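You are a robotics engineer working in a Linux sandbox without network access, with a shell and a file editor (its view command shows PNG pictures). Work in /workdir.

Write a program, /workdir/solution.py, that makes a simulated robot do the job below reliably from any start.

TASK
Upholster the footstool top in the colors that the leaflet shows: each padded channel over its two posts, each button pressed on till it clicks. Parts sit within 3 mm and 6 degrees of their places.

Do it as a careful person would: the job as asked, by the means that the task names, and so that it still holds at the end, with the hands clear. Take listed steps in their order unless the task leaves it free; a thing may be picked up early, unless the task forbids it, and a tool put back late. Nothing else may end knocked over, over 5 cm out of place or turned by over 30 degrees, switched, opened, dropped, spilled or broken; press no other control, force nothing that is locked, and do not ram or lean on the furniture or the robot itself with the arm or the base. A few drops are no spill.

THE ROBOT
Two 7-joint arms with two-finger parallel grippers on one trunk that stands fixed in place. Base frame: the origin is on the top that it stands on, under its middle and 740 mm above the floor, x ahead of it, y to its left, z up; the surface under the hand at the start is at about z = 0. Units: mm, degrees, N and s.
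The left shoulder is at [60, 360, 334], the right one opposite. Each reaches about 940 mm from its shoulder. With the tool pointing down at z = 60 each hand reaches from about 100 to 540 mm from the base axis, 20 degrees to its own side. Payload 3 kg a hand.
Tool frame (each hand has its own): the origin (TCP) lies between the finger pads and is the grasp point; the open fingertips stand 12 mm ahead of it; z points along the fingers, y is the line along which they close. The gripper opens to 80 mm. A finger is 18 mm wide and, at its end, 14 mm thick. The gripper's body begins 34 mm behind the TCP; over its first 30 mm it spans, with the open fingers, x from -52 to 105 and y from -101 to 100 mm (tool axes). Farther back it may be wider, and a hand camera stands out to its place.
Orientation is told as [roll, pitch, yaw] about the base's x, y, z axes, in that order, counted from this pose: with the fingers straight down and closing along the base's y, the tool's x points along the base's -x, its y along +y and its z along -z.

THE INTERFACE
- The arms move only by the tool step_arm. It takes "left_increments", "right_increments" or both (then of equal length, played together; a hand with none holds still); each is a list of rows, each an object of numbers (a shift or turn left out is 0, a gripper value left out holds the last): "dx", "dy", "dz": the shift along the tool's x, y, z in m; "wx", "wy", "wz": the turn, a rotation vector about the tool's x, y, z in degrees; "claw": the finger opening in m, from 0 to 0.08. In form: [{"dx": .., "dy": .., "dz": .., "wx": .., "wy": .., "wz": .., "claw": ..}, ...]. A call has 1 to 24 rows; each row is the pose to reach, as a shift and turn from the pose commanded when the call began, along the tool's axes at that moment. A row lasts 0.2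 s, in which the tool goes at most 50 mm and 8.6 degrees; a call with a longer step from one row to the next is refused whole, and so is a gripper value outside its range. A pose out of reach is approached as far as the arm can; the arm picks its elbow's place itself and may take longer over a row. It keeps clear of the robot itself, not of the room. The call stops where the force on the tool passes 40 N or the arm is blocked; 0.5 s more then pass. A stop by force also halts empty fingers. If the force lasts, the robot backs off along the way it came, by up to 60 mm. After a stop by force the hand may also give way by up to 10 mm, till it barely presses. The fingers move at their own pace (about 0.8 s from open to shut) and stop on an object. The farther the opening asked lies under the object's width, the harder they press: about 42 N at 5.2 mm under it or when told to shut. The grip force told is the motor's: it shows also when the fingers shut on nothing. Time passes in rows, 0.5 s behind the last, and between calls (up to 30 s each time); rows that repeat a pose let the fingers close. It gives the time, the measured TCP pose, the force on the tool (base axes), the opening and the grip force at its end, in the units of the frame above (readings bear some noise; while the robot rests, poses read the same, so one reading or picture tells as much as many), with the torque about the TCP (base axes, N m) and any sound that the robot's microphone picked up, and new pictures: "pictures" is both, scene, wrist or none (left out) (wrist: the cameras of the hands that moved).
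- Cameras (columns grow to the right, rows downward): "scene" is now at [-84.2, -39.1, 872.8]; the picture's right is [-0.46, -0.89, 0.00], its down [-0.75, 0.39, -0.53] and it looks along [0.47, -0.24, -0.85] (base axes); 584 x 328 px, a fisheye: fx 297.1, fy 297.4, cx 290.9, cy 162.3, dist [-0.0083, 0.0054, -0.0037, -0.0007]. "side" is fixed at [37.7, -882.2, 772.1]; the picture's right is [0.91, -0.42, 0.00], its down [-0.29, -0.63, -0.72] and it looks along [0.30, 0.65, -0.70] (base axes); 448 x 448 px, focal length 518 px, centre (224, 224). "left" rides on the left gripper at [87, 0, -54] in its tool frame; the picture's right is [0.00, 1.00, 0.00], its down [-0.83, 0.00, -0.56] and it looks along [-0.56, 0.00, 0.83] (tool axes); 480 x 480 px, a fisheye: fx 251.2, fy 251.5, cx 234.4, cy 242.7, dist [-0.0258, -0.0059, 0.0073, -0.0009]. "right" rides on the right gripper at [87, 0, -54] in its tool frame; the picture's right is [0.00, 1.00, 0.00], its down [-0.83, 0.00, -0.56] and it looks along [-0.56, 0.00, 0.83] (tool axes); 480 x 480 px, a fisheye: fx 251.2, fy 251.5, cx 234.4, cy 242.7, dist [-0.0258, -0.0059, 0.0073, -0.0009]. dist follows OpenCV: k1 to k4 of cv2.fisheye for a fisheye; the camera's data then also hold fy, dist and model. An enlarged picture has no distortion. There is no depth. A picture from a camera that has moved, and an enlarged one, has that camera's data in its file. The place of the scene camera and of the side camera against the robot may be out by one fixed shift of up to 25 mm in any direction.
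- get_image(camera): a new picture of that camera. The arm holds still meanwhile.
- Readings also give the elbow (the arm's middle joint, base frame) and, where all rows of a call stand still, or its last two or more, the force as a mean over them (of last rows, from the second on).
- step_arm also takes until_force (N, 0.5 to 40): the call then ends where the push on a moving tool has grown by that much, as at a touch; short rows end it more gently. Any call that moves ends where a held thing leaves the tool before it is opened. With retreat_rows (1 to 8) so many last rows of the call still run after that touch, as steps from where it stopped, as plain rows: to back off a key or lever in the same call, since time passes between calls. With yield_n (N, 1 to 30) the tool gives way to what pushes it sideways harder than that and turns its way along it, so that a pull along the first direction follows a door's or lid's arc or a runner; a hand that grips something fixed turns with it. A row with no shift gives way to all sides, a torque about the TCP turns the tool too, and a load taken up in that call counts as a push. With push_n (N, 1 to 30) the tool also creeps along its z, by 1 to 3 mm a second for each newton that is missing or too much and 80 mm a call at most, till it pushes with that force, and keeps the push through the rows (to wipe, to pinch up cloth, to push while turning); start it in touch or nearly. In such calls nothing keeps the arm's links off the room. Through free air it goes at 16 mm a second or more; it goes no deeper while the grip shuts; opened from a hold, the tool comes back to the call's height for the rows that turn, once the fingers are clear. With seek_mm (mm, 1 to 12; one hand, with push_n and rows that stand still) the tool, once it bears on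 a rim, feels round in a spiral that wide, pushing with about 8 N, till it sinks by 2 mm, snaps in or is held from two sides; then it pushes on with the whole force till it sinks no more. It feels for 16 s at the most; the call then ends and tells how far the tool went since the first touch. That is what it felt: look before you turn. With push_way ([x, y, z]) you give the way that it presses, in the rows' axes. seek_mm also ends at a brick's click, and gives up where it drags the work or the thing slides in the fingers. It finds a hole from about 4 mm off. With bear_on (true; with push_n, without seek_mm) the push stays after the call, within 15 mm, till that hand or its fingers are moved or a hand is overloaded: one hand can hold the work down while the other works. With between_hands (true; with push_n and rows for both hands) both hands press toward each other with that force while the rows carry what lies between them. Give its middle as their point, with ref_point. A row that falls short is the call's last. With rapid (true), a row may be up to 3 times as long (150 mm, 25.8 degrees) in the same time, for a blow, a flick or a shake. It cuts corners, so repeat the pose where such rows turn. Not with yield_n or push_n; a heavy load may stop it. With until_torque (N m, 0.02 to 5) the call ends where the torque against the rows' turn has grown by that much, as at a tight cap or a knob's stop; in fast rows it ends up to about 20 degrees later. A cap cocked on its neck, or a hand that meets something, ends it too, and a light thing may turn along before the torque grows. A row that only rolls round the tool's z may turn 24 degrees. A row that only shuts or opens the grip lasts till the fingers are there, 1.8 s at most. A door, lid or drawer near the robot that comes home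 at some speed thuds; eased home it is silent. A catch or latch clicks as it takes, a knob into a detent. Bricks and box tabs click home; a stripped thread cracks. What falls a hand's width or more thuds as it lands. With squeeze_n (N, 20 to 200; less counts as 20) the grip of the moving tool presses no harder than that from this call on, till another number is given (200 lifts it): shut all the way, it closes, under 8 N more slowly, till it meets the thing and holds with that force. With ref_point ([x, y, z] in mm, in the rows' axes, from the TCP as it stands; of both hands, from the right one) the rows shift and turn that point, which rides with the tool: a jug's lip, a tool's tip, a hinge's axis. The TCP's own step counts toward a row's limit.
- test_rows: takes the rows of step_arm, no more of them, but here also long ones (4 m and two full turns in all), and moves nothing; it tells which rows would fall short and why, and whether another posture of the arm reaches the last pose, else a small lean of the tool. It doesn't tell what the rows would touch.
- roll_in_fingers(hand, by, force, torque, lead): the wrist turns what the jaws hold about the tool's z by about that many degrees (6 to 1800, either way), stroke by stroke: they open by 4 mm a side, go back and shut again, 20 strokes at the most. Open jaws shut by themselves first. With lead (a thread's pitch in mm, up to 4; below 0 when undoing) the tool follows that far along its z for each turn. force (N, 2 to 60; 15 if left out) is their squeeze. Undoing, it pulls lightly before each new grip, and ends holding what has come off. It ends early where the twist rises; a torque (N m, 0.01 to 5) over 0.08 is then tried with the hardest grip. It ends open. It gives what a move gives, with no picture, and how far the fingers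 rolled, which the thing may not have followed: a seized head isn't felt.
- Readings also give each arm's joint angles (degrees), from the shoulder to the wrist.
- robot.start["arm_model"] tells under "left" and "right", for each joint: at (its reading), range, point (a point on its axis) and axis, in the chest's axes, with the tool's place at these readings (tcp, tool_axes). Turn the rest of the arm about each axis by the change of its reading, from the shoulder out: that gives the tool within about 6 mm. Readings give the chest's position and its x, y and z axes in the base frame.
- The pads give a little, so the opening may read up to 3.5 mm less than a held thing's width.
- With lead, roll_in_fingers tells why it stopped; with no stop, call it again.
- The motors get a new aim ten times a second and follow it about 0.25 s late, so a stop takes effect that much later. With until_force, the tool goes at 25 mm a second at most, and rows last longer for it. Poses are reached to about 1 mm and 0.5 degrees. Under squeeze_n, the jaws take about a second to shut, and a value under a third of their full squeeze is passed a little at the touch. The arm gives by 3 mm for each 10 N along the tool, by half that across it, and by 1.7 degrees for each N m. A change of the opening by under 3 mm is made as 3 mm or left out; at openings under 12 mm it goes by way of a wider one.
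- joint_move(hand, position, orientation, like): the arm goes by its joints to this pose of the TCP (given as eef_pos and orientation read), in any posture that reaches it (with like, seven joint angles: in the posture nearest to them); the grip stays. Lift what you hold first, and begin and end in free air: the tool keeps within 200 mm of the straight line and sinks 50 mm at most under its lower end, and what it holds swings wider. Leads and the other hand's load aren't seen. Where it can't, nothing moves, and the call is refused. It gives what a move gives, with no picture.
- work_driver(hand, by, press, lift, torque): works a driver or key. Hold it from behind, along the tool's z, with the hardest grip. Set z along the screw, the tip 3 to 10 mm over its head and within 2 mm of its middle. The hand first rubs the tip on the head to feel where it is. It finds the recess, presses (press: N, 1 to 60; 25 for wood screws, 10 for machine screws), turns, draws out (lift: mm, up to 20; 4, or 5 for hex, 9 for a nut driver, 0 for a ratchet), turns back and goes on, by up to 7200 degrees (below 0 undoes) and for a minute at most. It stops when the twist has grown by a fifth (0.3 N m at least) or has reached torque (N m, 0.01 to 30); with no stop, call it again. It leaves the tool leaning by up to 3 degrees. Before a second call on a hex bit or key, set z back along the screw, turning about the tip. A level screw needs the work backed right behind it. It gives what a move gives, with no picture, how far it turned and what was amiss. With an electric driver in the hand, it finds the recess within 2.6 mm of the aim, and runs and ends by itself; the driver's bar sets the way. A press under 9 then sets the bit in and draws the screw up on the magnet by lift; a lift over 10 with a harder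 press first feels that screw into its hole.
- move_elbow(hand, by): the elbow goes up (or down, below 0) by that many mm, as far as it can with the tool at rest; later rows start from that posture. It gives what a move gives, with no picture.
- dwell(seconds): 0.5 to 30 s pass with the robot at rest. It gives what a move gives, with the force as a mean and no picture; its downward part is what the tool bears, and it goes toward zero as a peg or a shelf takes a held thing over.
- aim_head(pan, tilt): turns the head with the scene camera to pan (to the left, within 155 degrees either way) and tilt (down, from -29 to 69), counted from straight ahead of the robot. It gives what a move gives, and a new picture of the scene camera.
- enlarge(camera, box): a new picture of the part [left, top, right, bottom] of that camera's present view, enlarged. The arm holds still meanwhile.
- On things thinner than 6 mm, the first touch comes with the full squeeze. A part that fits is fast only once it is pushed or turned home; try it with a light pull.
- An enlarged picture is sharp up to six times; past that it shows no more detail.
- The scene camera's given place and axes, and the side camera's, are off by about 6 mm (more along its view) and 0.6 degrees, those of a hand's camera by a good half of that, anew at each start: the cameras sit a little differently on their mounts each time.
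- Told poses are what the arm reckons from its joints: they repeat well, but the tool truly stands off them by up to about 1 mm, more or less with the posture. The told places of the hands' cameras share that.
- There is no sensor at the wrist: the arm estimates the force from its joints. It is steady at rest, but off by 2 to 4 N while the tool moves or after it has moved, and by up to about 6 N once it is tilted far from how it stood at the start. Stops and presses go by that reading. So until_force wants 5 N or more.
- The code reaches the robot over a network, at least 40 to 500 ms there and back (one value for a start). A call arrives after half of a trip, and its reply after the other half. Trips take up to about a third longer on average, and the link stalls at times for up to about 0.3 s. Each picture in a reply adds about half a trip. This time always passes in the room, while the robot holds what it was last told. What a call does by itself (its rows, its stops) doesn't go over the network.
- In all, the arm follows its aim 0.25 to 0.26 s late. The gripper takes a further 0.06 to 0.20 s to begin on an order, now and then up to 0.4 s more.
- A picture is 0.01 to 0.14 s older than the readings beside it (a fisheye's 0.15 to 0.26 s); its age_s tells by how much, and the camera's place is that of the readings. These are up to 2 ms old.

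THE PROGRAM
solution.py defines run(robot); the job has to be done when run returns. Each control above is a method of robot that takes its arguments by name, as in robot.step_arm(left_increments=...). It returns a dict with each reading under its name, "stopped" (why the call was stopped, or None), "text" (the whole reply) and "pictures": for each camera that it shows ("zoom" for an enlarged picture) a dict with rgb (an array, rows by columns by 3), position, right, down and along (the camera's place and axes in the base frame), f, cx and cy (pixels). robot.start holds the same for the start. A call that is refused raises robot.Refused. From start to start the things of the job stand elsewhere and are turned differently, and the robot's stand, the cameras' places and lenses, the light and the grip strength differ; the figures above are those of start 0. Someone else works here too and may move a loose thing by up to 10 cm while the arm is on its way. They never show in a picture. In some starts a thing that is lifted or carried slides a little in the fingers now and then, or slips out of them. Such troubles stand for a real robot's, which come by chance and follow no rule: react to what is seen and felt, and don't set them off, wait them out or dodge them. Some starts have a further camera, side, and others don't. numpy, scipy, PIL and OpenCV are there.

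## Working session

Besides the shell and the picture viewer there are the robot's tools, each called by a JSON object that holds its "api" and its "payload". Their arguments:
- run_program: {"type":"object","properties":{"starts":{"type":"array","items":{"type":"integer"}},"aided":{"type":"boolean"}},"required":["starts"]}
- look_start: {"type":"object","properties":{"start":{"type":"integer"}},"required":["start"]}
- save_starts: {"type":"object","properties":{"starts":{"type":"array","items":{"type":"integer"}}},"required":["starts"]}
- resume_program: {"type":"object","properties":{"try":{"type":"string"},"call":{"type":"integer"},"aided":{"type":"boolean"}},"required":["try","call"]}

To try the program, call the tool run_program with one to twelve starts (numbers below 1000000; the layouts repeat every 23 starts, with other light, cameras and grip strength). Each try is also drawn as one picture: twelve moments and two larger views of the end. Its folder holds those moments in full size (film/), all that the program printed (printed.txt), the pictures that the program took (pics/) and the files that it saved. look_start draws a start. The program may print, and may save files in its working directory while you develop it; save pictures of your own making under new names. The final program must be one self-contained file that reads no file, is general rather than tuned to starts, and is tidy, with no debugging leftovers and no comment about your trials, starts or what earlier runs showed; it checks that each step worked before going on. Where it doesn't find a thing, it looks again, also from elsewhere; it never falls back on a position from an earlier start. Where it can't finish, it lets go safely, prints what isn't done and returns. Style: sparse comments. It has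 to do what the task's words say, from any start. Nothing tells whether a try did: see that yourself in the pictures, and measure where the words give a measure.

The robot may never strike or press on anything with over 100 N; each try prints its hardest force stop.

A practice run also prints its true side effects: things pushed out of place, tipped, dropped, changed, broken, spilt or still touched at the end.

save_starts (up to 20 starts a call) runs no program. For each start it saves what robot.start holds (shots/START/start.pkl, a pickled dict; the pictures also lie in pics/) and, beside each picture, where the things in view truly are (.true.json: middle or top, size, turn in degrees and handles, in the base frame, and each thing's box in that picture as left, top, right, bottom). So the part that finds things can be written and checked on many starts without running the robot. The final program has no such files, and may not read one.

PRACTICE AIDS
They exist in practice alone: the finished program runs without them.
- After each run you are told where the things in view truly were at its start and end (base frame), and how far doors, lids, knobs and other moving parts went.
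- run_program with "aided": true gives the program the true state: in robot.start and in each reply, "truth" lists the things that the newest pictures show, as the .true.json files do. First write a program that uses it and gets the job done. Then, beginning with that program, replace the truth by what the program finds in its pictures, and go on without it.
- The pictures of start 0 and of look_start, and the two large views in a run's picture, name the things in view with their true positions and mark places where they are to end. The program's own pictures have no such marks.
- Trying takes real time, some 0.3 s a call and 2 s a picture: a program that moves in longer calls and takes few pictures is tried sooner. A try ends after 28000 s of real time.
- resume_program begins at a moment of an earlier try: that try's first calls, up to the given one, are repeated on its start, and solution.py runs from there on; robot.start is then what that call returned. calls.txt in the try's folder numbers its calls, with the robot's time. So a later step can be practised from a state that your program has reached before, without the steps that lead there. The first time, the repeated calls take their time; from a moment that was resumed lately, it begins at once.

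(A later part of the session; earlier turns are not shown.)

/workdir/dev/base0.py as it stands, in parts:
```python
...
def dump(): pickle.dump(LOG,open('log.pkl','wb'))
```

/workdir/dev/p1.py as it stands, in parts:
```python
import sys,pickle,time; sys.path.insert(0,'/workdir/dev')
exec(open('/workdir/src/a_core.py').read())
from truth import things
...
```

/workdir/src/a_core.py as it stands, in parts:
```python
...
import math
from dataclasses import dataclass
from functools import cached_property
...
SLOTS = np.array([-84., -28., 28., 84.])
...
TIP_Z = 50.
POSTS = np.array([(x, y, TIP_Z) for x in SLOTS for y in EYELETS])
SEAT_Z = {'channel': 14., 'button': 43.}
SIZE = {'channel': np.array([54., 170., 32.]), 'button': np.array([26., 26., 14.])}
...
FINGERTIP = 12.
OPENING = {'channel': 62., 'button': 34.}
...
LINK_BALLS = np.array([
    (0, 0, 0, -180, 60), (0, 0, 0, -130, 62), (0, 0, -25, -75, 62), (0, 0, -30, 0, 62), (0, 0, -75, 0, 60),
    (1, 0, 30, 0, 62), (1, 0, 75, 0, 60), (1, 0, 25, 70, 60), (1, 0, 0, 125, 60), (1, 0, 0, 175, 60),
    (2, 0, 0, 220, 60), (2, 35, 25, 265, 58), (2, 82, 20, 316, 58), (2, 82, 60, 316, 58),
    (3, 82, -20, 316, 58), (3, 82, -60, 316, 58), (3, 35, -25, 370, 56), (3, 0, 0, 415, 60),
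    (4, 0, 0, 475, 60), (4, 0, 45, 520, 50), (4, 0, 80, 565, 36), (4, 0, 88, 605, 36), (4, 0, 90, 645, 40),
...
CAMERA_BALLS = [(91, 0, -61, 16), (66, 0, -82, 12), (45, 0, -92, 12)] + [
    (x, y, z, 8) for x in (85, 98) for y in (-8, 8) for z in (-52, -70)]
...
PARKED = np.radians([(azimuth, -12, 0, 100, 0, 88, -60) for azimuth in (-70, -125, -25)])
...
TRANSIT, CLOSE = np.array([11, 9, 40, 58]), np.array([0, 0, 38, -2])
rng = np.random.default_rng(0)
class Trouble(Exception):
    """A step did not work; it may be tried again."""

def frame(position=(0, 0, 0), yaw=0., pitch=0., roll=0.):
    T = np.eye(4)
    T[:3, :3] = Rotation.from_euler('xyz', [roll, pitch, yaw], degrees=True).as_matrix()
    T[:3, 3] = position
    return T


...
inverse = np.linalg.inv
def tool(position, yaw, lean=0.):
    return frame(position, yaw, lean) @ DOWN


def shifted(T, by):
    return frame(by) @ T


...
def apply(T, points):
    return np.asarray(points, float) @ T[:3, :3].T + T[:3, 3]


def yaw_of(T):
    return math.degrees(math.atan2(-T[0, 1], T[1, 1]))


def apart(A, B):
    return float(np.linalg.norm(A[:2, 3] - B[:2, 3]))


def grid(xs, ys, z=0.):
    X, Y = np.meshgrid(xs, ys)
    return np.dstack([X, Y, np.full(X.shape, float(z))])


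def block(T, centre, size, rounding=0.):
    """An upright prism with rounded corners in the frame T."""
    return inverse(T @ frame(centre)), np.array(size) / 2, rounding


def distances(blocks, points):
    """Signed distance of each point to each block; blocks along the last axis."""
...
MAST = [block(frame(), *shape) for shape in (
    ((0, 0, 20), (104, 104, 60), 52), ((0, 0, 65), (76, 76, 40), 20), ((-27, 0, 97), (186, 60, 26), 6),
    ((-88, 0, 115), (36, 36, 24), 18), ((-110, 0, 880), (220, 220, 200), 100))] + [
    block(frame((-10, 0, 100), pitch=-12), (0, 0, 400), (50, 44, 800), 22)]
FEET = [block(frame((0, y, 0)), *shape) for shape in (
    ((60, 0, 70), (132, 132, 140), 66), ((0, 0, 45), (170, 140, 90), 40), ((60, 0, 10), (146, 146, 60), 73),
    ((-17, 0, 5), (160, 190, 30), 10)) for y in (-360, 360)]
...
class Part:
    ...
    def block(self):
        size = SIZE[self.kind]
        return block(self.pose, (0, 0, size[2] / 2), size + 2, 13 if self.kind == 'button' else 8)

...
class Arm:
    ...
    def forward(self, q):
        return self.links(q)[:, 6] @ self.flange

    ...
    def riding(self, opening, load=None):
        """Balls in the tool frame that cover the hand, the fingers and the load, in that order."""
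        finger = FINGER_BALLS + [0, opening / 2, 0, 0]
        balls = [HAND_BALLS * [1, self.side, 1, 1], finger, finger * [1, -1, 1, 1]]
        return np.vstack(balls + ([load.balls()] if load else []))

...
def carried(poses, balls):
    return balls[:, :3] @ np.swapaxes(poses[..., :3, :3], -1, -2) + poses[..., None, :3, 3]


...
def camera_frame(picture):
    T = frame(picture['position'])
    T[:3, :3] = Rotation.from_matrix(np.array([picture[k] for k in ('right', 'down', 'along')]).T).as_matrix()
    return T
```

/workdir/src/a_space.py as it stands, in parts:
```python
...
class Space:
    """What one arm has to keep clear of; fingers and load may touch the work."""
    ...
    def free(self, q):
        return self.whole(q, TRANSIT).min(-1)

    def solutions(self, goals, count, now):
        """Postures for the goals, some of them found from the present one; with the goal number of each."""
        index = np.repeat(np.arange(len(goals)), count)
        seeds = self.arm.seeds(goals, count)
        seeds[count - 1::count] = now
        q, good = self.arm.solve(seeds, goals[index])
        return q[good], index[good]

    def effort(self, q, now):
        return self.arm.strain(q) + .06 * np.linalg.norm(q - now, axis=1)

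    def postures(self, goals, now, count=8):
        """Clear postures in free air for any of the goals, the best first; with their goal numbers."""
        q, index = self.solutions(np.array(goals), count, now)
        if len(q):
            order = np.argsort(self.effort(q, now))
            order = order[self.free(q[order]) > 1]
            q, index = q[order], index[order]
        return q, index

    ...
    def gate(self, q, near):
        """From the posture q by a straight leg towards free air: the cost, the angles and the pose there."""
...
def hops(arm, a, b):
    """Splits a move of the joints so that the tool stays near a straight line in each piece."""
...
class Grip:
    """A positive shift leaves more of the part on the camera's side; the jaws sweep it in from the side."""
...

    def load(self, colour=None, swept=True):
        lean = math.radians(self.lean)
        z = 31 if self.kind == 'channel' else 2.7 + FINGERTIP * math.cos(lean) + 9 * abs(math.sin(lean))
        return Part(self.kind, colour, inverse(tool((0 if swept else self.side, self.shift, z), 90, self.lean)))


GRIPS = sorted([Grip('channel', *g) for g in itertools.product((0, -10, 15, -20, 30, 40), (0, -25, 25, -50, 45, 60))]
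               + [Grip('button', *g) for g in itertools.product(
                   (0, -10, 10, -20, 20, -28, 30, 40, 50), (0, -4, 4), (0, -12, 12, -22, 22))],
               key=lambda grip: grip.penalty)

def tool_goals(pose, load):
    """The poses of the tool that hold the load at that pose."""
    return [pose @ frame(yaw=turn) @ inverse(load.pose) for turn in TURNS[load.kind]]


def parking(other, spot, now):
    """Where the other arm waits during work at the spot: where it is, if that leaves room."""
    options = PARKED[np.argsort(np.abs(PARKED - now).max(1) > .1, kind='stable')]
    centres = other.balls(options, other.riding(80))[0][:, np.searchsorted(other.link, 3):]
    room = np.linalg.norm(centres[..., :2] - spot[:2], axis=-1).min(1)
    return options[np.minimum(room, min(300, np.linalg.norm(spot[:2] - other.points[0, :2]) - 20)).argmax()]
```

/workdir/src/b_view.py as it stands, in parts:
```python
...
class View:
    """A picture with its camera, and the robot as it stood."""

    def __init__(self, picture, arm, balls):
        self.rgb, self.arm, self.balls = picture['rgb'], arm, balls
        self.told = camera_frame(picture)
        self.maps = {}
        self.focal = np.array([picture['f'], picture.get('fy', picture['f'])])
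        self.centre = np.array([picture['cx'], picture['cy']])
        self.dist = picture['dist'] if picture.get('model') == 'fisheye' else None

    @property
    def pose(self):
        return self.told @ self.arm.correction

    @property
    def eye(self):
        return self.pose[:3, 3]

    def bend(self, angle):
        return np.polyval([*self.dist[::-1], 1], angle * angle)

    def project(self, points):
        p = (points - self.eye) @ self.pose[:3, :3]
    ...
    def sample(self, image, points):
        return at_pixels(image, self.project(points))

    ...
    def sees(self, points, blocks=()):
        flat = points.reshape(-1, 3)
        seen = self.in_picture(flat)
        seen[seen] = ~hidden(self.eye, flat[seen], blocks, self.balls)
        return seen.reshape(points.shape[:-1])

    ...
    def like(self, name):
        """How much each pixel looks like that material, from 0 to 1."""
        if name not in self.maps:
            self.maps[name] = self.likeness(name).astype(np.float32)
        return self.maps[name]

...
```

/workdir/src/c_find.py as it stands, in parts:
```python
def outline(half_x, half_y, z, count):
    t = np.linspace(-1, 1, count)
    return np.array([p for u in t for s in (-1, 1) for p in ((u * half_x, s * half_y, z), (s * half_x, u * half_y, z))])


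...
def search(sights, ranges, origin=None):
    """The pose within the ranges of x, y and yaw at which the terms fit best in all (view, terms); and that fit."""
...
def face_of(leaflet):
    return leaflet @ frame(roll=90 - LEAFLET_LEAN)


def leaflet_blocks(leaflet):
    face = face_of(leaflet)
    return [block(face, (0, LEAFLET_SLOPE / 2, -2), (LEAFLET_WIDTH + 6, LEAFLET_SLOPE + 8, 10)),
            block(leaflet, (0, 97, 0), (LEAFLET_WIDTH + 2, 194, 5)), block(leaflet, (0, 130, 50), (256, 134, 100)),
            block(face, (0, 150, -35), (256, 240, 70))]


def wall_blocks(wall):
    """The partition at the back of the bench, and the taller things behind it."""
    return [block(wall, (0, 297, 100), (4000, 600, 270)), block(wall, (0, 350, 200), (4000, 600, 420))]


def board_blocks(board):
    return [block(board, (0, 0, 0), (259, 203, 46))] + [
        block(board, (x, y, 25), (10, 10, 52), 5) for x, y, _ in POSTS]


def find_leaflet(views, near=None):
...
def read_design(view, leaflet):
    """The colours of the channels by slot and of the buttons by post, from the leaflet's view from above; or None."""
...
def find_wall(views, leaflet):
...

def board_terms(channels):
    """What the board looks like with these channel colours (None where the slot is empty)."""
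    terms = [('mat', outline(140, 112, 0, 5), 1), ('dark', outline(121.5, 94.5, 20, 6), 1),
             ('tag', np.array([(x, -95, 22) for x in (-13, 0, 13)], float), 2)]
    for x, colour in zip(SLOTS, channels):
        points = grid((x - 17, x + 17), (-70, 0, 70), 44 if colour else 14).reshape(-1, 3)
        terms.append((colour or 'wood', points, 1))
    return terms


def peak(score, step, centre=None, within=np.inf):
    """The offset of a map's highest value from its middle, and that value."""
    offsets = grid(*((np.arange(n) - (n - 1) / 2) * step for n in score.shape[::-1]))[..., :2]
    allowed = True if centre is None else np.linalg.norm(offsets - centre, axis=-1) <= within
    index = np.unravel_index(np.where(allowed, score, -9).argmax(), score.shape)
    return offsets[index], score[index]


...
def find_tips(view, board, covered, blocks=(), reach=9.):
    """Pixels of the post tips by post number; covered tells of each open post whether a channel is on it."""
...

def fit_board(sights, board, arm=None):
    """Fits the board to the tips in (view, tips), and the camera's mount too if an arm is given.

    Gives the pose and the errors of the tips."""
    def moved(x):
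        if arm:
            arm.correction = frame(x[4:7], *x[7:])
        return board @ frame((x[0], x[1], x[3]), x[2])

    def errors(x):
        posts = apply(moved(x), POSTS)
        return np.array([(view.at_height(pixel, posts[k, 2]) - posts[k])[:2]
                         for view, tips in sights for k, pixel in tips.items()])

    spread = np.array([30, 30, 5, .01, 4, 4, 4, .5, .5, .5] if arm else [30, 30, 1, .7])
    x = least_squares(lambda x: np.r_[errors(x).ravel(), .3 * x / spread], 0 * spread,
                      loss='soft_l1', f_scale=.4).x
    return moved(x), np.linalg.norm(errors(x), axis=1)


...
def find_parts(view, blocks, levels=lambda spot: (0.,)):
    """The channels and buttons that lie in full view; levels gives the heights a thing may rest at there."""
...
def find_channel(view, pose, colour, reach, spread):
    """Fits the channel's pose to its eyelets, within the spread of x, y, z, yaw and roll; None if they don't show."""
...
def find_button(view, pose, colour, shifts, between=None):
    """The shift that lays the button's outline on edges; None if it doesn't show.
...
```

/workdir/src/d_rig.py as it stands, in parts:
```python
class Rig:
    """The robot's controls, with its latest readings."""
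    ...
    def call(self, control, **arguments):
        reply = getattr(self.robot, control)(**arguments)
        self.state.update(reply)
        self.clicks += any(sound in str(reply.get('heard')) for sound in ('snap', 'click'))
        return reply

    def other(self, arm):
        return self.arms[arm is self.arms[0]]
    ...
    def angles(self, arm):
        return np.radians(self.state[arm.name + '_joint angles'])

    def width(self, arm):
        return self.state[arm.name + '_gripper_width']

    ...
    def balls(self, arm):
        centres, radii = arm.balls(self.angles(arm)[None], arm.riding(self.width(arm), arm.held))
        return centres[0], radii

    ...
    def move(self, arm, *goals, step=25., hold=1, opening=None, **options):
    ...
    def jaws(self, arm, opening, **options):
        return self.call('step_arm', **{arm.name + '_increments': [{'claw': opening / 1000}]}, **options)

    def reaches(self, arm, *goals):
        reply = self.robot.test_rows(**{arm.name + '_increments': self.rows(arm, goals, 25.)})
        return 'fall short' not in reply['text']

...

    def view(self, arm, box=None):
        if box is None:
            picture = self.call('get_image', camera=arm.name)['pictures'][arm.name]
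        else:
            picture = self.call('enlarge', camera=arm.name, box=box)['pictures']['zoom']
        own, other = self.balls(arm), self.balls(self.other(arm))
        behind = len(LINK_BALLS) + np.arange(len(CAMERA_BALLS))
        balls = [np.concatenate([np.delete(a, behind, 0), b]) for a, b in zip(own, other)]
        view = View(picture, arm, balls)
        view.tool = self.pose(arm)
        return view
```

View /workdir/v/a.png

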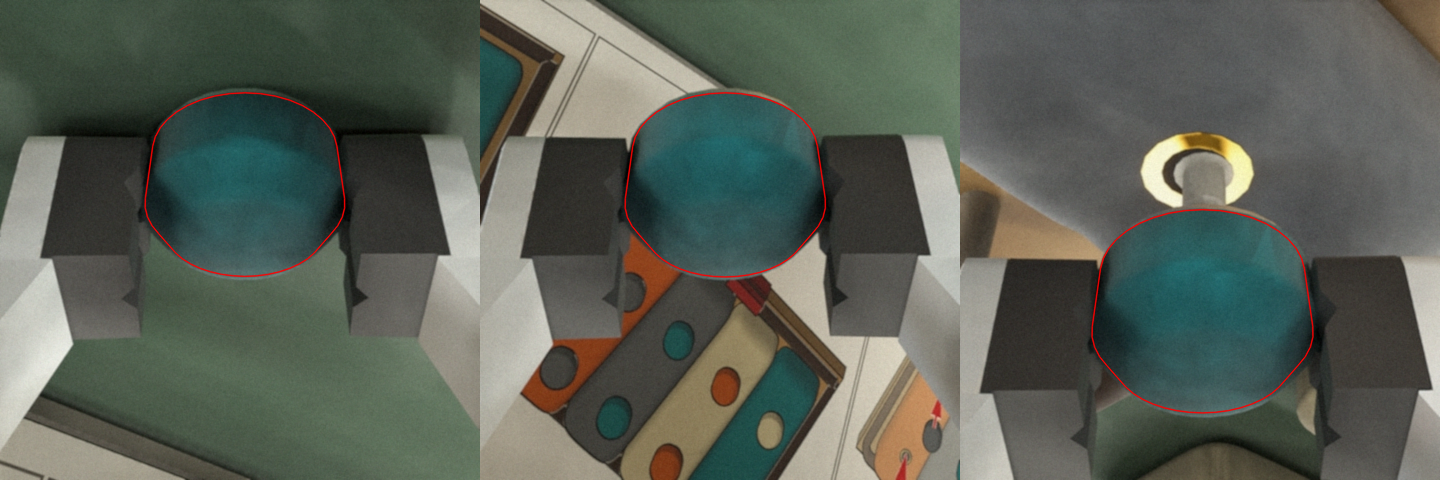

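```bash
cd /workdir && cat > src/e_bench.py <<'EOF'


class Bench:
    """What is known of the things on the bench."""
    CELLS = grid(np.arange(-270, 900, 30), np.arange(-810, 811, 30), 7).reshape(-1, 3)

    def __init__(self):
        self.leaflet = self.wall = self.board = None
        self.channels, self.buttons, self.parts = [None] * len(SLOTS), [None] * len(POSTS), []
        self.unseen, self.bare = np.ones(len(self.CELLS)), np.zeros(len(self.CELLS), bool)

    def seat(self, kind, number):
        """In the board's frame."""
        x, y = (SLOTS[number], 0) if kind == 'channel' else POSTS[number, :2]
        return frame((x, y, SEAT_Z[kind]))

    def fitted(self):
        return [Part(kind, colour, self.board @ self.seat(kind, number))
                for kind, colours in (('channel', self.channels), ('button', self.buttons))
                for number, colour in enumerate(colours) if colour]

    def open_posts(self):
        return {k: bool(self.channels[k // 2]) for k, colour in enumerate(self.buttons) if not colour}

    def fixtures(self):
        if self.wall is None:
            return [block(frame(), (1200, 0, 0), (2000, 4000, 750))]
        return leaflet_blocks(self.leaflet) + wall_blocks(self.wall)

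    def work(self):
        return [] if self.board is None else board_blocks(self.board) + [p.block() for p in self.fitted()]

    def loose(self, but=None):
        return [p.block() for p in self.parts if p is not but and p.score > .2]

    def solids(self):
        return MAST + FEET + self.fixtures() + board_blocks(self.board)[:1]

    def well_seen(self, view, cells):
        near = np.linalg.norm(cells - view.eye, axis=1) < 480
        near[near] = view.sees(cells[near], self.solids())
        return near

    def wanted(self):
        """For each cell, how much a look at it is worth."""
        spread = np.linalg.norm(self.CELLS - self.board[:3, 3], axis=1) / 450
        return self.unseen * np.exp(-spread ** 2) * (distances(self.solids(), self.CELLS).min(1) > 5)

    def suspect(self, spot):
        self.unseen += 30 * np.exp(-(np.linalg.norm(self.CELLS[:, :2] - spot[:2], axis=1) / 130) ** 2)

    def lose(self, part):
        self.parts.remove(part)
        if part.score > .3:
            self.suspect(part.pose[:3, 3])

    def note(self, view):
        solids = self.solids()
        found = [p for p in find_parts(view, solids) if distances(solids, apply(p.pose, (0, 0, 7))).min() > 9]
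        for old in list(self.parts):
            new = next((p for p in found if str(p) == str(old) and apart(p.pose, old.pose) < 30), None)
            top = apply(old.pose, grid((-6, 0, 6), (-6, 0, 6), 10).reshape(-1, 3))
            if new:
                found.remove(new)
                if new.score > .7 * old.score or new.score > .5 and apart(new.pose, old.pose) > 10:
                    old.pose, old.score = new.pose, new.score
            elif self.well_seen(view, top).all() and view.sample(view.like('mat'), top).mean() > .9:
                old.score *= .5
                if np.linalg.norm(top[4] - view.eye) < 300 or old.score < .1:
                    self.lose(old)
        self.parts += found
        seen = self.well_seen(view, self.CELLS)
        if seen.any():
            self.unseen[seen] *= .15
            self.bare[seen] = view.sample(view.like('mat'), self.CELLS[seen]) > .5

    def free_spots(self, kind, near):
        """Poses on bare mat with room around them, the handiest first."""
        blocks = self.solids() + self.loose()
        yaws = (0,) if kind == 'button' else (0, 45, 90, 135)
        poses = np.array([frame(cell * (1, 1, 0), yaw) for cell in self.CELLS[self.bare] for yaw in yaws])
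        spine = carried(poses, np.array([(0, y, 7) for y in ((0,) if kind == 'button' else (-65, 0, 65))]))
        room = np.minimum(distances(blocks, spine).min(-1), distances(MAST + FEET + self.fixtures(), spine).min(-1) - 70)
        unknown = np.linalg.norm(spine[..., None, :2] - self.CELLS[~self.bare, :2], axis=-1).min(-1)
        room = np.minimum(room, unknown).min(1) - SIZE[kind][0] / 2
        way = np.linalg.norm(poses[:, :3, 3] - near, axis=1) + np.linalg.norm(poses[:, :3, 3] - self.board[:3, 3], axis=1)
        return [poses[k] for k in np.argsort(way - 12 * np.minimum(room, 50)) if room[k] > 12]
EOF
cat > src/f_job.py <<'EOF'


class Job:
    OVERVIEWS = ((260, -40, 410), 22), ((300, 120, 410), -25), ((300, -200, 410), 20), ((380, 0, 410), 70)

    def __init__(self, robot):
        self.rig, self.bench = Rig(robot), Bench()
        self.arms = self.rig.arms
        self.design, self.barred = None, []

    def space(self, arm, spot=None, opening=None, load=None, taking=None, placing=False):
        """With a spot, the other arm is taken to be parked for work there."""
        rig, bench, other = self.rig, self.bench, self.rig.other(arm)
        q = rig.angles(other) if spot is None else parking(other, spot, rig.angles(other))
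        centres, radii = other.balls(q[None], other.riding(rig.width(other), other.held))
        blocks, work = bench.fixtures() + bench.loose(taking), bench.work()
        if not placing:
            blocks, work = blocks + work, [taking.block()] if taking else []
        return Space(arm, blocks, (centres[0], radii), opening or rig.width(arm), load or arm.held, work)

    def way(self, arm, pose, load, opening, limit=50, **purpose):
        goals = [goal for goal in tool_goals(pose, load) if not any(
            arm is who and apart(goal, T) < 30 and np.abs(goal - T)[:3, :3].max() < .2 for who, T in self.barred)]
        if goals:
            return self.space(arm, pose[:3, 3], opening, load, **purpose).way(goals, self.rig.angles(arm), limit)

    def leave(self, arm):
        """Back out to free air."""
        if arm.way_out:
            legs, arm.way_out = arm.way_out, []
            self.rig.move(arm, *legs, step=15, hold=0)

    def go(self, arm, q):
        self.leave(arm)
        if np.abs(self.rig.angles(arm) - q).max() < .02:
            return
        route = self.space(arm).route(self.rig.angles(arm), q)
        if route is None:
            raise Trouble(f'the {arm.name} arm finds no clear route')
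        for node in route:
            for hop in hops(arm, self.rig.angles(arm), node):
                self.rig.hop(arm, hop)

    def travel(self, arm, q, spot):
        """To the posture, for work at the spot; the other arm makes room first."""
        rig, other = self.rig, self.rig.other(arm)
        self.leave(arm)
        wait = parking(other, spot, rig.angles(other))
        if np.abs(rig.angles(other) - wait).max() > .1:
            if self.space(other).free(wait[None]) < 0 or apart(rig.pose(arm), frame(other.points[0])) < 330:
                self.go(arm, PARKED[0])
            self.go(other, wait)
        self.go(arm, q)
        rig.call('dwell', seconds=.5)

    def enter(self, arm, way):
        try:
            self.travel(arm, way.q, way.goal[:3, 3])
            if not self.rig.reaches(arm, way.near, way.goal):
                raise Trouble(f'the {arm.name} arm would fall short')
        except Trouble:
            self.barred.append((arm, way.goal))
            raise

    def visit(self, arm, poses):
        """Goes to one of the poses in free air, if it can."""
        postures = self.space(arm, poses[0][:3, 3]).postures(poses, self.rig.angles(arm), 12)[0]
        if len(postures):
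            self.travel(arm, postures[0], poses[0][:3, 3])
        return len(postures) > 0

    def look(self, arm):
        view = self.rig.view(arm)
        self.bench.note(view)
        return view

    def get_bearings(self):
        rig, bench, views = self.rig, self.bench, []
        for arm in self.arms:
            pose = rig.pose(arm)
            rig.move(arm, shifted(pose, (0, 0, max(0, 410 - pose[2, 3]))), step=35, opening=80)
        views += [rig.view(arm) for arm in self.arms]
        for position, yaw in self.OVERVIEWS:
            if self.visit(self.arms[0], [tool(position, yaw, -5)]):
                views.append(rig.view(self.arms[0]))
                leaflet, fit = find_leaflet(views[-1:])
                board, match = find_board(views[-1:], bench.channels)
                if fit > .75 and match > .6:
                    bench.leaflet, bench.board, bench.wall = leaflet, board, find_wall(views, leaflet)[0]
                    break
        else:
            raise Trouble('the leaflet and the board are not both in sight')
        for arm in self.arms:
            views += self.persist(self.calibrate, arm) or []
        views += self.read_leaflet(views)
        facing = [v for v in views if apply(inverse(face_of(bench.leaflet)), v.eye)[2] > 100]
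        bench.leaflet = find_leaflet(facing, bench.leaflet)[0]
        bench.wall = find_wall(views, bench.leaflet)[0]
        for view in views:
            bench.note(view)

    def calibrate(self, arm):
        """Finds how the hand's camera sits, from views of the posts at several turns of the wrist."""
        rig, bench = self.rig, self.bench
        centre = bench.board[:3, 3] + (0, 0, 135)
        space = self.space(arm, centre)
        postures = space.postures([tool(centre, yaw) for yaw in range(0, 360, 24)], rig.angles(arm))[0]
        sweeps = (q + np.outer((-1, 0, 1), np.eye(7)[6]) * swing for swing in (1.2, .8, .4) for q in postures)
        sweep = next((s for s in sweeps if ((s > arm.low) & (s < arm.high))[:, 6].all() and space.free(s).min() > 0), None)
        if sweep is None:
            raise Trouble(f'the {arm.name} arm does not get over the board')
        views = []
        for q in sweep:
            self.travel(arm, q, centre)
            views.append(rig.view(arm))
        bench.board = find_board(views[-1:], bench.channels, bench.board, 120)[0]
        board = find_board(views, bench.channels, bench.board, 12)[0]
        for _ in range(2):
            sights = [(view, find_tips(view, board, bench.open_posts())) for view in views]
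            if sum(len(tips) for _, tips in sights) < 12:
                raise Trouble('too few posts show')
            board, errors = fit_board(sights, board, arm)
        if np.median(errors) > 1:
            arm.correction = frame()
            raise Trouble('the views of the posts disagree')
        bench.board = board
        return views

    def read_leaflet(self, views):
        """Reads the colours from close by; gives the new views."""
        bench, new = self.bench, []
        for x, y, z in ((100, -110, 240), (0, -120, 280), (140, -160, 300), (60, -200, 330)):
            poses = [bench.leaflet @ tool((x, y, z), 90 + turn, -15) for turn in (0, -20, 20)]
            arm = next((arm for arm in self.arms[::-1] if self.visit(arm, poses)), None)
            if arm:
                new.append(self.rig.view(arm))
                self.design = read_design(new[-1], find_leaflet(new[-1:], bench.leaflet)[0])
                if self.design:
                    return new
        raise Trouble('the leaflet cannot be read')

    def scout(self):
        """Takes the look that promises most."""
        rig, bench = self.rig, self.bench
        worth = bench.wanted()
        cells, worth = bench.CELLS[worth > worth.max() / 100], worth[worth > worth.max() / 100]
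        spots = cells[rng.choice(len(cells), 150, p=worth / worth.sum())]
        poses = np.array([tool(spot + (*rng.normal(0, 90, 2), rng.uniform(200, 330)), rng.uniform(0, 360)) for spot in spots])
        options = []
        for arm in self.arms:
            space, now = self.space(arm, bench.board[:3, 3]), rig.angles(arm)
            q, index = space.postures(poses[space.hand(poses, TRANSIT).min(-1) > 5], now, 2)
            for q in q[np.sort(np.unique(index, return_index=True)[1])][:30]:
                seen = bench.well_seen(rig.preview(arm, q), cells)
                switch = 1.3 if np.abs(PARKED - now).max(1).min() < .1 else 1
                options.append((worth[seen].sum() / switch / (3 + space.effort(q[None], now)[0]), arm, q))
        if not options:
            raise Trouble('there is nowhere to look from')
        _, arm, q = max(options, key=lambda option: option[0])
        self.travel(arm, q, arm.forward(q[None])[0, :3, 3])
        self.look(arm)

    def locate(self, kind, colour):
        """The known parts of that sort, the surest first; looks around until there is one."""
        for looks in range(13):
            parts = sorted((p for p in self.bench.parts if (p.kind, p.colour) == (kind, colour)), key=lambda p: -p.score)
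            if parts and parts[0].score > .3 - .03 * looks:
                return [p for p in parts if p.score > parts[0].score / 4]
            self.scout()
        raise Trouble(f'no {colour} {kind} is in sight')

    def plan(self, part, seat):
        """The cheapest way to take the part, and whether it can go straight on to its seat from that grip."""
        best, limit = None, 50
        for grip in GRIPS[part.kind]:
            for arm in self.arms:
                if grip.penalty + .3 > limit:
                    return best
                base = grip.penalty + .25 * (np.abs(PARKED - self.rig.angles(arm)).max(1).min() < .1)
                way = self.way(arm, part.pose, grip.load(swept=False), grip.opening, limit - base, taking=part)
                if way:
                    detour = 1.5 + self.best_placing(part.kind, seat)[0]
                    onward = grip.places and self.placing(arm, replace(grip, side=0), seat)
                    direct = bool(onward) and onward + grip.penalty < detour
                    cost = base + way.cost + (onward + grip.penalty if direct else detour) - detour + 1.5
                    if cost < limit:
                        best, limit = (arm, grip, way, direct), cost
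        return best

    def placing(self, arm, grip, seat):
        """The cost of bringing a part to its seat in that grip; None if it can't be done."""
        key = arm.name, grip, tuple(np.round((self.bench.board @ seat)[:2, 3] / 5)), len(self.barred)
        if key not in self.costs:
            way = self.way(arm, self.bench.board @ seat, grip.load(), grip.opening, placing=True)
            self.costs[key] = way and way.cost
        return self.costs[key]

    def best_placing(self, kind, seat):
        best = 50, None, None
        for grip, arm in itertools.product(GRIPS[kind], self.arms):
            if grip.places and not grip.side and 2 * grip.penalty + .3 < best[0]:
                cost = self.placing(arm, grip, seat)
                if cost and cost + 2 * grip.penalty < best[0]:
                    best = cost + 2 * grip.penalty, arm, grip
        return best

    def sight(self, arm, part, reach):
        """Looks at the part from close by and corrects its pose."""
        planned, view = part.pose, self.look(arm)
        if part in self.bench.parts:
            if part.kind == 'channel':
                pose = find_channel(view, part.pose, part.colour, reach, np.array([reach, reach, .5, reach / 2, .1]))
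            else:
                pose = find_button(view, part.pose, part.colour, grid(*[np.arange(-reach, reach, .4)] * 2).reshape(-1, 3))
            if pose is not None:
                turn = (yaw_of(pose) - yaw_of(planned) + 90) % 180 - 90 if part.kind == 'channel' else 0
                part.pose, part.score = frame((*pose[:2, 3], planned[2, 3]), yaw_of(planned) + turn), 2.5
                return
            self.bench.lose(part)
        raise Trouble(f'the {part} is not where it was')

    def pick(self, arm, part, grip, way):
        rig, planned = self.rig, part.pose
        self.leave(arm)
        if abs(rig.width(arm) - grip.opening) > 1.5:
            rig.jaws(arm, grip.opening)
        self.enter(arm, way)
        for reach in (14, 6):
            self.sight(arm, part, reach)
            near, goal = (part.pose @ inverse(planned) @ T for T in (way.near, way.goal))
            slack = self.space(arm, taking=part).hand(np.array([near, goal]), CLOSE).min()
            if slack < -1 or apart(goal, way.goal) > 25:
                raise Trouble(f'the {part} calls for another approach')
            arm.way_out = [way.gate]
            if reach > 6:
                rig.move(arm, near, step=12, hold=2)
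        arm.way_out = [near, way.gate]
        rig.move(arm, near, goal, step=5, until_force=9)
        if np.linalg.norm((rig.pose(arm) - goal)[:3, 3]) > 2.5:
            self.barred.append((arm, goal))
            raise Trouble(f'the hand does not get down to the {part}')
        rig.jaws(arm, 0)
        if abs(rig.width(arm) - SIZE[part.kind][0] + 1.3) > 3:
            rig.jaws(arm, grip.opening)
            raise Trouble(f'the grip on the {part} is wrong')
        self.bench.parts.remove(part)
        in_hand = inverse(rig.pose(arm)) @ part.pose
        arm.held = grip.load(part.colour)
        arm.held.pose[[0, 2], 3] = in_hand[[0, 2], 3]
        self.check_load(arm, rig.view(arm))
        self.leave(arm)

    def check_load(self, arm, view):
        """Measures how the part sits in the fingers."""
        held, hand = arm.held, self.rig.pose(arm)
        pose = hand @ held.pose
        if held.kind == 'channel':
            pose = find_channel(view, pose, held.colour, 8, np.array([.5, 5, .7, .5, .5]))
        else:
            shifts = grid(np.arange(-1, 1.1, .25), np.arange(-7, 7, .15)).reshape(-1, 3) @ pose[:3, :3].T
            pose = find_button(view, pose, held.colour, shifts, hand[:3, 1])
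        if pose is not None:
            held.pose = inverse(hand) @ pose
        return pose is not None

    def release(self, arm):
        part, arm.held = arm.held, None
        part.pose = self.rig.pose(arm) @ part.pose
        self.rig.jaws(arm, OPENING[part.kind])
        return part

    def set_down(self, arm, seat=None):
        """Lays the held part on the mat; given a seat, where it can be taken in a grip that suits the seat."""
        rig, held = self.rig, arm.held
        _, taker, grip = self.best_placing(held.kind, seat) if seat is not None else (0, None, None)
        options = []
        for pose in self.bench.free_spots(held.kind, rig.pose(arm)[:3, 3])[:120:3]:
            way = self.way(arm, pose, held, OPENING[held.kind])
            onward = way and taker and self.way(taker, pose, grip.load(), grip.opening)
            if way and (onward or not taker):
                options.append((way.cost + (onward.cost if taker else 0), len(options), way))
                if options[-1][0] < 1.5 + len(options) / 4:
                    break
        if not options:
            raise Trouble(f'there is no room to lay the {held} down')
        way = min(options)[2]
        self.enter(arm, way)
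        self.look(arm)
        arm.way_out = [way.near, way.gate]
        rig.move(arm, way.near, step=12, hold=0)
        rig.move(arm, way.goal, step=5, until_force=7)
        if (rig.pose(arm) @ held.pose)[2, 3] > 9:
            raise Trouble(f'something is in the way of the {held}')
        part = self.release(arm)
        part.pose = frame((*part.pose[:2, 3], 0), yaw_of(part.pose))
        self.bench.parts.append(part)
        self.leave(arm)

    def fetch(self, kind, colour, seat):
        """Takes such a part in a grip that suits the seat; gives the arm."""
        for _ in range(3):
            part, plan = next(((p, plan) for p in self.locate(kind, colour) if (plan := self.plan(p, seat))), (None, None))
            if not plan:
                self.scout()
                raise Trouble(f'no hand gets at the {colour} {kind}')
            arm, grip, way, direct = plan
            self.pick(arm, part, grip, way)
            if direct:
                return arm
            self.set_down(arm, seat)
        raise Trouble(f'no grip on the {colour} {kind} suits its place')

    def check_board(self, view):
        """Finds the board anew; tells whether its posts showed."""
        bench = self.bench
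        board, match = find_board([view], bench.channels, bench.board, 6)
        if match < .55:
            board, match = find_board([view], bench.channels, bench.board, 130)
        if match > .55 and apart(board, bench.board) > 6:
            bench.board = board
        level = frame((*bench.board[:2, 3], 0), yaw_of(bench.board))
        tips = find_tips(view, level, bench.open_posts())
        if tips:
            bench.board = fit_board([(view, tips)], level, focus=view.tool[:3, 3])[0]
        return bool(tips)

    def line_up(self, arm, seat, height):
        """Brings the held part over the seat, by sight; gives the tool's pose for the seat."""
        rig, bench = self.rig, self.bench
        for _ in range(5):
            view = rig.view(arm)
            if not self.check_load(arm, view):
                raise Trouble(f'the {arm.held} has shifted in the fingers')
            if not self.check_board(view):
                raise Trouble('the posts do not show')
            aim = bench.board @ seat @ inverse(arm.held.pose)
            hover = shifted(aim, (0, 0, height - seat[2, 3]))
            off = np.linalg.norm((hover - rig.pose(arm))[:3, 3])
            if off < 2.5:
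                return aim
            if self.space(arm, placing=True).hand(np.array([hover, aim]), CLOSE).min() < -2 or off > 200:
                raise Trouble('the board calls for another approach')
            rig.move(arm, hover, step=12, hold=2)
        raise Trouble(f'the {arm.held} does not settle over its place')

    def thread(self, arm, seat):
        """Lowers the held part onto its posts and lets go."""
        rig, bench, held = self.rig, self.bench, arm.held
        way = self.way(arm, bench.board @ seat, held, OPENING[held.kind], placing=True)
        if not way:
            raise Trouble(f'the {held} cannot be brought to its place in this grip')
        self.enter(arm, way)
        seat = seat @ frame(yaw=yaw_of(inverse(bench.board) @ way.goal @ held.pose))
        height, threaded = (TIP_Z + 8, 38) if held.kind == 'channel' else (TIP_Z + 24, 46.5)
        for miss in (0, 2, -2, 4, -4):
            aim = self.line_up(arm, seat, height)
            aim = shifted(aim, miss * (aim @ held.pose)[:3, 1])
            above = shifted(aim, (0, 0, TIP_Z + 6 - seat[2, 3]))
            arm.way_out = [shifted(aim, (0, 0, 70))]
            rig.move(arm, above, step=8, hold=0)
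            rig.move(arm, above, shifted(aim, (0, 0, -1)), step=4, until_force=7)
            if (rig.pose(arm) @ held.pose)[2, 3] < threaded:
                return self.release(arm)
            rig.move(arm, shifted(aim, (0, 0, height - seat[2, 3])), step=10, hold=2)
        raise Trouble(f'the {held} does not go on')

    def press(self, arm, top, force):
        """Presses on the point with shut fingers; gives the height at which they stopped."""
        rig = self.rig
        lowest = np.array([(x, 0, FINGERTIP) for x in (-9, 9)])
        goal = rig.pose(arm)
        goal[:3, 3] = top - (0, 0, apply(goal, lowest)[:, 2].min() - goal[2, 3])
        rig.move(arm, shifted(rig.pose(arm), (0, 0, goal[2, 3] + 10 - rig.pose(arm)[2, 3])), step=10, hold=0)
        if rig.width(arm) > 3:
            rig.jaws(arm, 0)
        arm.way_out = [shifted(goal, (0, 0, 50))]
        rig.move(arm, shifted(goal, (0, 0, 6)), step=10, hold=0)
        rig.move(arm, shifted(goal, (0, 0, -4 - force / 3)), step=1.5, hold=0, until_force=force)
        return apply(rig.pose(arm), lowest)[:, 2].min()

    def lay_channel(self, slot):
        bench, colour = self.bench, self.design[0][slot]
        seat = bench.seat('channel', slot)
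        arm = self.fetch('channel', colour, seat)
        self.thread(arm, seat)
        bench.channels[slot] = colour
        self.leave(arm)
        view = self.look(arm)
        self.check_board(view)

    def fit_button(self, post):
        bench, colour = self.bench, self.design[1][post]
        seat = bench.seat('button', post)
        arm = self.fetch('button', colour, seat)
        clicks = self.rig.clicks
        self.thread(arm, seat)
        for force in (7, 12, 20, 30):
            self.press(arm, apply(bench.board @ seat, (0, 0, SIZE['button'][2])), force)
            if self.rig.clicks > clicks:
                bench.buttons[post] = colour
                return self.leave(arm)
        raise Trouble(f'the {colour} button does not click')

    def recover(self):
        for arm in self.arms:
            self.leave(arm)
            if arm.held:
                self.set_down(arm)

    def persist(self, step, *arguments):
        for _ in range(8):
            try:
                self.costs = {}
                self.recover()
                return step(*arguments)
            except Slipped as slip:
                print(slip)
                self.bench.suspect(slip.spot)
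            except Trouble as trouble:
                print(trouble)

    def withdraw(self):
        for arm in self.arms:
            self.go(arm, PARKED[0])

    def work(self):
        self.get_bearings()
        for slot in range(len(SLOTS)):
            self.persist(self.lay_channel, slot)
        for post in range(len(POSTS)):
            if self.bench.channels[post // 2]:
                self.persist(self.fit_button, post)


def run(robot):
    job = Job(robot)
    try:
        job.work()
    except Trouble as trouble:
        print(trouble)
    job.persist(job.withdraw)
    bench = job.bench
    undone = [f'channel {k + 1}' for k, colour in enumerate(bench.channels) if not colour]
    undone += [f'button {k + 1}' for k, colour in enumerate(bench.buttons) if not colour]
    print('Not done: ' + ', '.join(undone) if undone else 'The footstool top is upholstered.')
EOF
python3 - <<'EOF'
s=open('src/a_core.py').read()
s=s.replace("from dataclasses import dataclass","from dataclasses import dataclass, replace")
s=s.replace('''def frame(''','''class Slipped(Trouble):
    def __init__(self, part, spot):
        super().__init__(f'the {part} slipped out of the fingers')
        self.part, self.spot = part, spot


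def frame(''',1)
open('src/a_core.py','w').write(s)
s=open('src/a_space.py').read()
a=s.index('GRIPS = sorted'); b=s.index('def tool_goals')
s=s[:a]+'''GRIPS = {kind: sorted((Grip(kind, *g) for g in itertools.product(*choices)), key=lambda grip: grip.penalty)
         for kind, choices in (('channel', ((0, -10, 15, -20, 30, 40), (0, -25, 25, -50, 45, 60))),
                               ('button', ((0, -10, 10, -20, 20, -28, 30, 40, 50), (0, -4, 4), (0, -12, 12, -22, 22))))}


'''+s[b:]
s=s.replace('''    def load(self, colour''','''    @property
    def places(self):
        return self.shift >= -25 if self.kind == 'channel' else abs(self.lean) <= 20

    def load(self, colour''')
s=s.replace('''        q, index = self.solutions(np.array(goals), count, now)
        if len(q):''','''        q, index = self.solutions(np.array(goals), count, now) if len(goals) else (np.zeros((0, 7)), np.zeros(0))
        if len(q):''')
open('src/a_space.py','w').write(s)
s=open('src/b_view.py').read()
s=s.replace('''    def __init__(self, picture, arm, balls):
        self.rgb, self.arm, self.balls = picture['rgb'], arm, balls
        self.told = camera_frame(picture)
''','''    def __init__(self, picture, arm, hand, balls):
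        self.rgb, self.arm, self.tool, self.balls = picture['rgb'], arm, hand, balls
        self.told = hand @ arm.mount
''')
open('src/b_view.py','w').write(s)
s=open('src/c_find.py').read()
a=s.index('def board_terms'); b=s.index('def peak(')
s=s[:a]+'''def find_board(views, channels, near=None, reach=0):
    """The board's pose and the fit, given the colours of the channels on it (None where a slot is empty)."""
    terms = [('mat', outline(140, 112, 0, 5), 1), ('dark', outline(121.5, 94.5, 20, 6), 1),
             ('tag', np.array([(x, -95, 22) for x in (-13, 0, 13)], float), 2)]
    for x, colour in zip(SLOTS, channels):
        points = grid((x - 17, x + 17), (-70, 0, 70), 44 if colour else 14).reshape(-1, 3)
        terms.append((colour or 'wood', points, 1))
    if near is None:
        ranges = np.arange(100, 620, 14), np.arange(-400, 400, 14), np.arange(0, 360, 10)
    else:
        near = frame((*near[:2, 3], 0), yaw_of(near))
        ranges = [np.linspace(-reach, reach, 3 + 2 * (reach // 12))] * 2 + [np.linspace(-reach, reach, 9) / 4]
    return search([(view, terms) for view in views], ranges, near)


'''+s[b:]
s=s.replace('''def fit_board(sights, board, arm=None):
    """Fits the board to the tips in (view, tips), and the camera's mount too if an arm is given.

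    Gives the pose and the errors of the tips."""''','''def fit_board(sights, board, arm=None, focus=None):
    """Fits the board to the tips in (view, tips), and the camera's mount too if an arm is given.

    Tips near the focus count more. Gives the pose and the errors of the tips."""''')
s=s.replace('''    x = least_squares(lambda x: np.r_[errors(x).ravel(), .3 * x / spread]''','''    spots = apply(board, POSTS[[k for _, tips in sights for k in tips]])
    weights = 1 if focus is None else 60 / (40 + np.linalg.norm((spots - focus)[:, :2], axis=1, keepdims=True))
    x = least_squares(lambda x: np.r_[(weights * errors(x)).ravel(), .3 * x / spread]''')
open('src/c_find.py','w').write(s)
s=open('src/d_rig.py').read()
s=s.replace('''        return reply

    def other''','''        for arm in self.arms:
            if arm.held and self.width(arm) < SIZE[arm.held.kind][0] - 8:
                part, arm.held = arm.held, None
                raise Slipped(part, (self.pose(arm) @ part.pose)[:3, 3])
        return reply

    def other''')
s=s[:s.index('    def view(self')]+'''    def seen_from(self, arm, picture, hand, own):
        behind = len(LINK_BALLS) + np.arange(len(CAMERA_BALLS))
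        balls = [np.concatenate([np.delete(a, behind, 0), b]) for a, b in zip(own, self.balls(self.other(arm)))]
        return View(picture, arm, hand, balls)

    def preview(self, arm, q):
        """Tells what the camera would have in sight from that posture."""
        centres, radii = arm.balls(q[None], arm.riding(self.width(arm)))
        return self.seen_from(arm, arm.picture, arm.forward(q[None])[0], (centres[0], radii))

    def view(self, arm):
        picture = self.call('get_image', camera=arm.name)['pictures'][arm.name]
        return self.seen_from(arm, picture, self.pose(arm), self.balls(arm))
'''
s=s.replace('''        centres, radii = arm.balls(self.angles(arm)[None], arm.riding(self.width(arm), arm.held))
        return centres[0], radii''','''        riding = arm.riding(self.width(arm), arm.held)
        centres, radii = arm.balls(self.angles(arm)[None], riding)
        centres[0, len(LINK_BALLS):] = carried(self.pose(arm), riding)
        return centres[0], radii''')
open('src/d_rig.py','w').write(s)
EOF
cat > dev/z_log.py <<'EOF'


# ---- development log ----
import pickle as _pk, time as _tm, traceback as _tb, builtins as _bi
_L, _T, _S = [], [], {'stack': [], 'rig': None, 'n': 0, 'job': None}
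def _f(x):
    if isinstance(x, np.ndarray) and x.shape == (4, 4): return '(%.1f %.1f %.1f y%.1f t%.1f)' % (*x[:3, 3], yaw_of(x), math.degrees(math.acos(min(1, abs(x[2, 2])))))
    if isinstance(x, np.ndarray): return str(np.round(x, 1).tolist())
    if isinstance(x, Arm): return x.name
    if isinstance(x, Part): return str(x) + _f(x.pose) + '%.2f' % x.score
    if isinstance(x, Way): return 'way%.1f' % x.cost + _f(x.goal) + _f(x.gate[:3, 3] - x.near[:3, 3]) + _f(np.degrees(x.q).round())
    if isinstance(x, Grip): return 'grip%d/%d/%d' % (x.lean, x.shift, x.side)
    if isinstance(x, View): return 'v%d' % getattr(x, 'n', -1)
    if isinstance(x, (tuple, list)): return '[' + ' '.join(_f(y) for y in x[:8]) + ']'
    if isinstance(x, dict): return str(list(x))
    if isinstance(x, (float, np.floating)): return '%.2f' % x
    return str(x)
def _log(*a): _T.append('%4d %6.1f %s%s' % (_S['n'], _S['rig'].state['time'] if _S['rig'] else 0, ' ' * len(_S['stack']), ' '.join(map(str, a))))
def print(*a):
    _log('PRINT', *a); _bi.print('#%d' % _S['n'], *a)
def _wrap(cls, name, after=None, quiet=False):
    g = getattr(cls, name)
    def w(self, *a, **k):
        if not quiet: _log(name, *map(_f, a))
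        _S['stack'].append(name)
        try: r = g(self, *a, **k)
        finally: _S['stack'].pop()
        if after: _log(name, '->', after(self, a, r))
        return r
    setattr(cls, name, w)
for _n in ('pick', 'set_down', 'thread', 'scout', 'lay_channel', 'fit_button', 'enter', 'withdraw', 'inspect', 'flip', 'nudge'):
    if hasattr(Job, _n): _wrap(Job, _n)
_wrap(Job, 'calibrate', lambda s, a, r: _f(a[0].correction) + _f(s.bench.board), True)
_wrap(Job, 'get_bearings', lambda s, a, r: _f([s.bench.leaflet, s.bench.wall, s.bench.board]) + str(s.design) + ' '.join(map(_f, s.bench.parts)), True)
_wrap(Job, 'sight', lambda s, a, r: _f(a[1]), True)
_wrap(Job, 'check_load', lambda s, a, r: _f(r) + _f(a[0].held), True)
_wrap(Job, 'check_board', lambda s, a, r: _f(r) + _f(s.bench.board), True)
_wrap(Job, 'press', lambda s, a, r: _f(a[2]) + ' ' + _f(r), True)
_wrap(Job, 'release', lambda s, a, r: _f(r), True)
_call, _view = Rig.call, Rig.view
def _c(self, control, **k):
    _S['rig'] = self; _S['n'] += 1
    r = _call(self, control, **k)
    if r.get('stopped') or r.get('heard'):
        h = k.get('hand') or ('left' if 'left_increments' in k else 'right')
        _log('   !', control, str(r.get('stopped'))[:70], r.get('heard'), np.round(r[h + '_eef_pos'], 1).tolist(), np.round(r[h + '_contact_force']).tolist())
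    return r
def _v(self, arm):
    v = _view(self, arm); v.n = len(_L); b = _S['job'].bench
    _L.append(dict(arm=arm.name, tag='/'.join(_S['stack']), v={k: x for k, x in v.__dict__.items() if k not in ('arm', 'maps')}, correction=arm.correction.copy(), mat=arm.mat, held=arm.held and (arm.held.kind, arm.held.colour, arm.held.pose.copy()),
                   board=b.board, leaflet=b.leaflet, wall=b.wall, channels=list(b.channels), buttons=list(b.buttons), parts=[(p.kind, p.colour, p.pose.copy(), p.score) for p in b.parts], truth=self.state.get('truth'), call=_S['n']))
    _log('view', v.n, _f(v.tool))
    return v
_reach = Rig.reaches
def _r(self, arm, *g):
    _S['n'] += 1
    return _reach(self, arm, *g)
Rig.call, Rig.view, Rig.reaches = _c, _v, _r
_init, _run = Job.__init__, run
def _i(self, robot): _init(self, robot); _S['job'] = self
Job.__init__ = _i
def run(robot):
    t = _tm.process_time()
    try: _run(robot)
    except Exception: print(_tb.format_exc()[-900:])
    _bi.print('views', len(_L), 'cpu', round(_tm.process_time() - t))
    open('trace.txt', 'w').write('\n'.join(_T))
    for l in _L: l['v']['rgb'] = cv2.imencode('.png', l['v']['rgb'])[1]
    _pk.dump(_L, open('log.pkl', 'wb'))
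EOF
cat > build.sh <<'EOF'
#!/bin/sh
cd /workdir; cat src/[a-y]_*.py > solution.py
[ "$1" = final ] || cat dev/z_log.py >> solution.py
python3 -c "import ast;ast.parse(open('solution.py').read())" && wc -l solution.py
EOF
chmod +x build.sh; ./build.sh; python3 -m pyflakes solution.py 2>/dev/null | head; df -h /workdir | tail -1; python3 -c "
import pickle;s=pickle.load(open('/workdir/shots/3/start.pkl','rb'));print(s['pictures']['left'].keys())"
```

```text
1622 solution.py
/dev/vda        252G  1.9G   80G   3% /
dict_keys(['position', 'right', 'down', 'along', 'f', 'cx', 'cy', 'fy', 'dist', 'model', 'age_s', 'rgb'])
```

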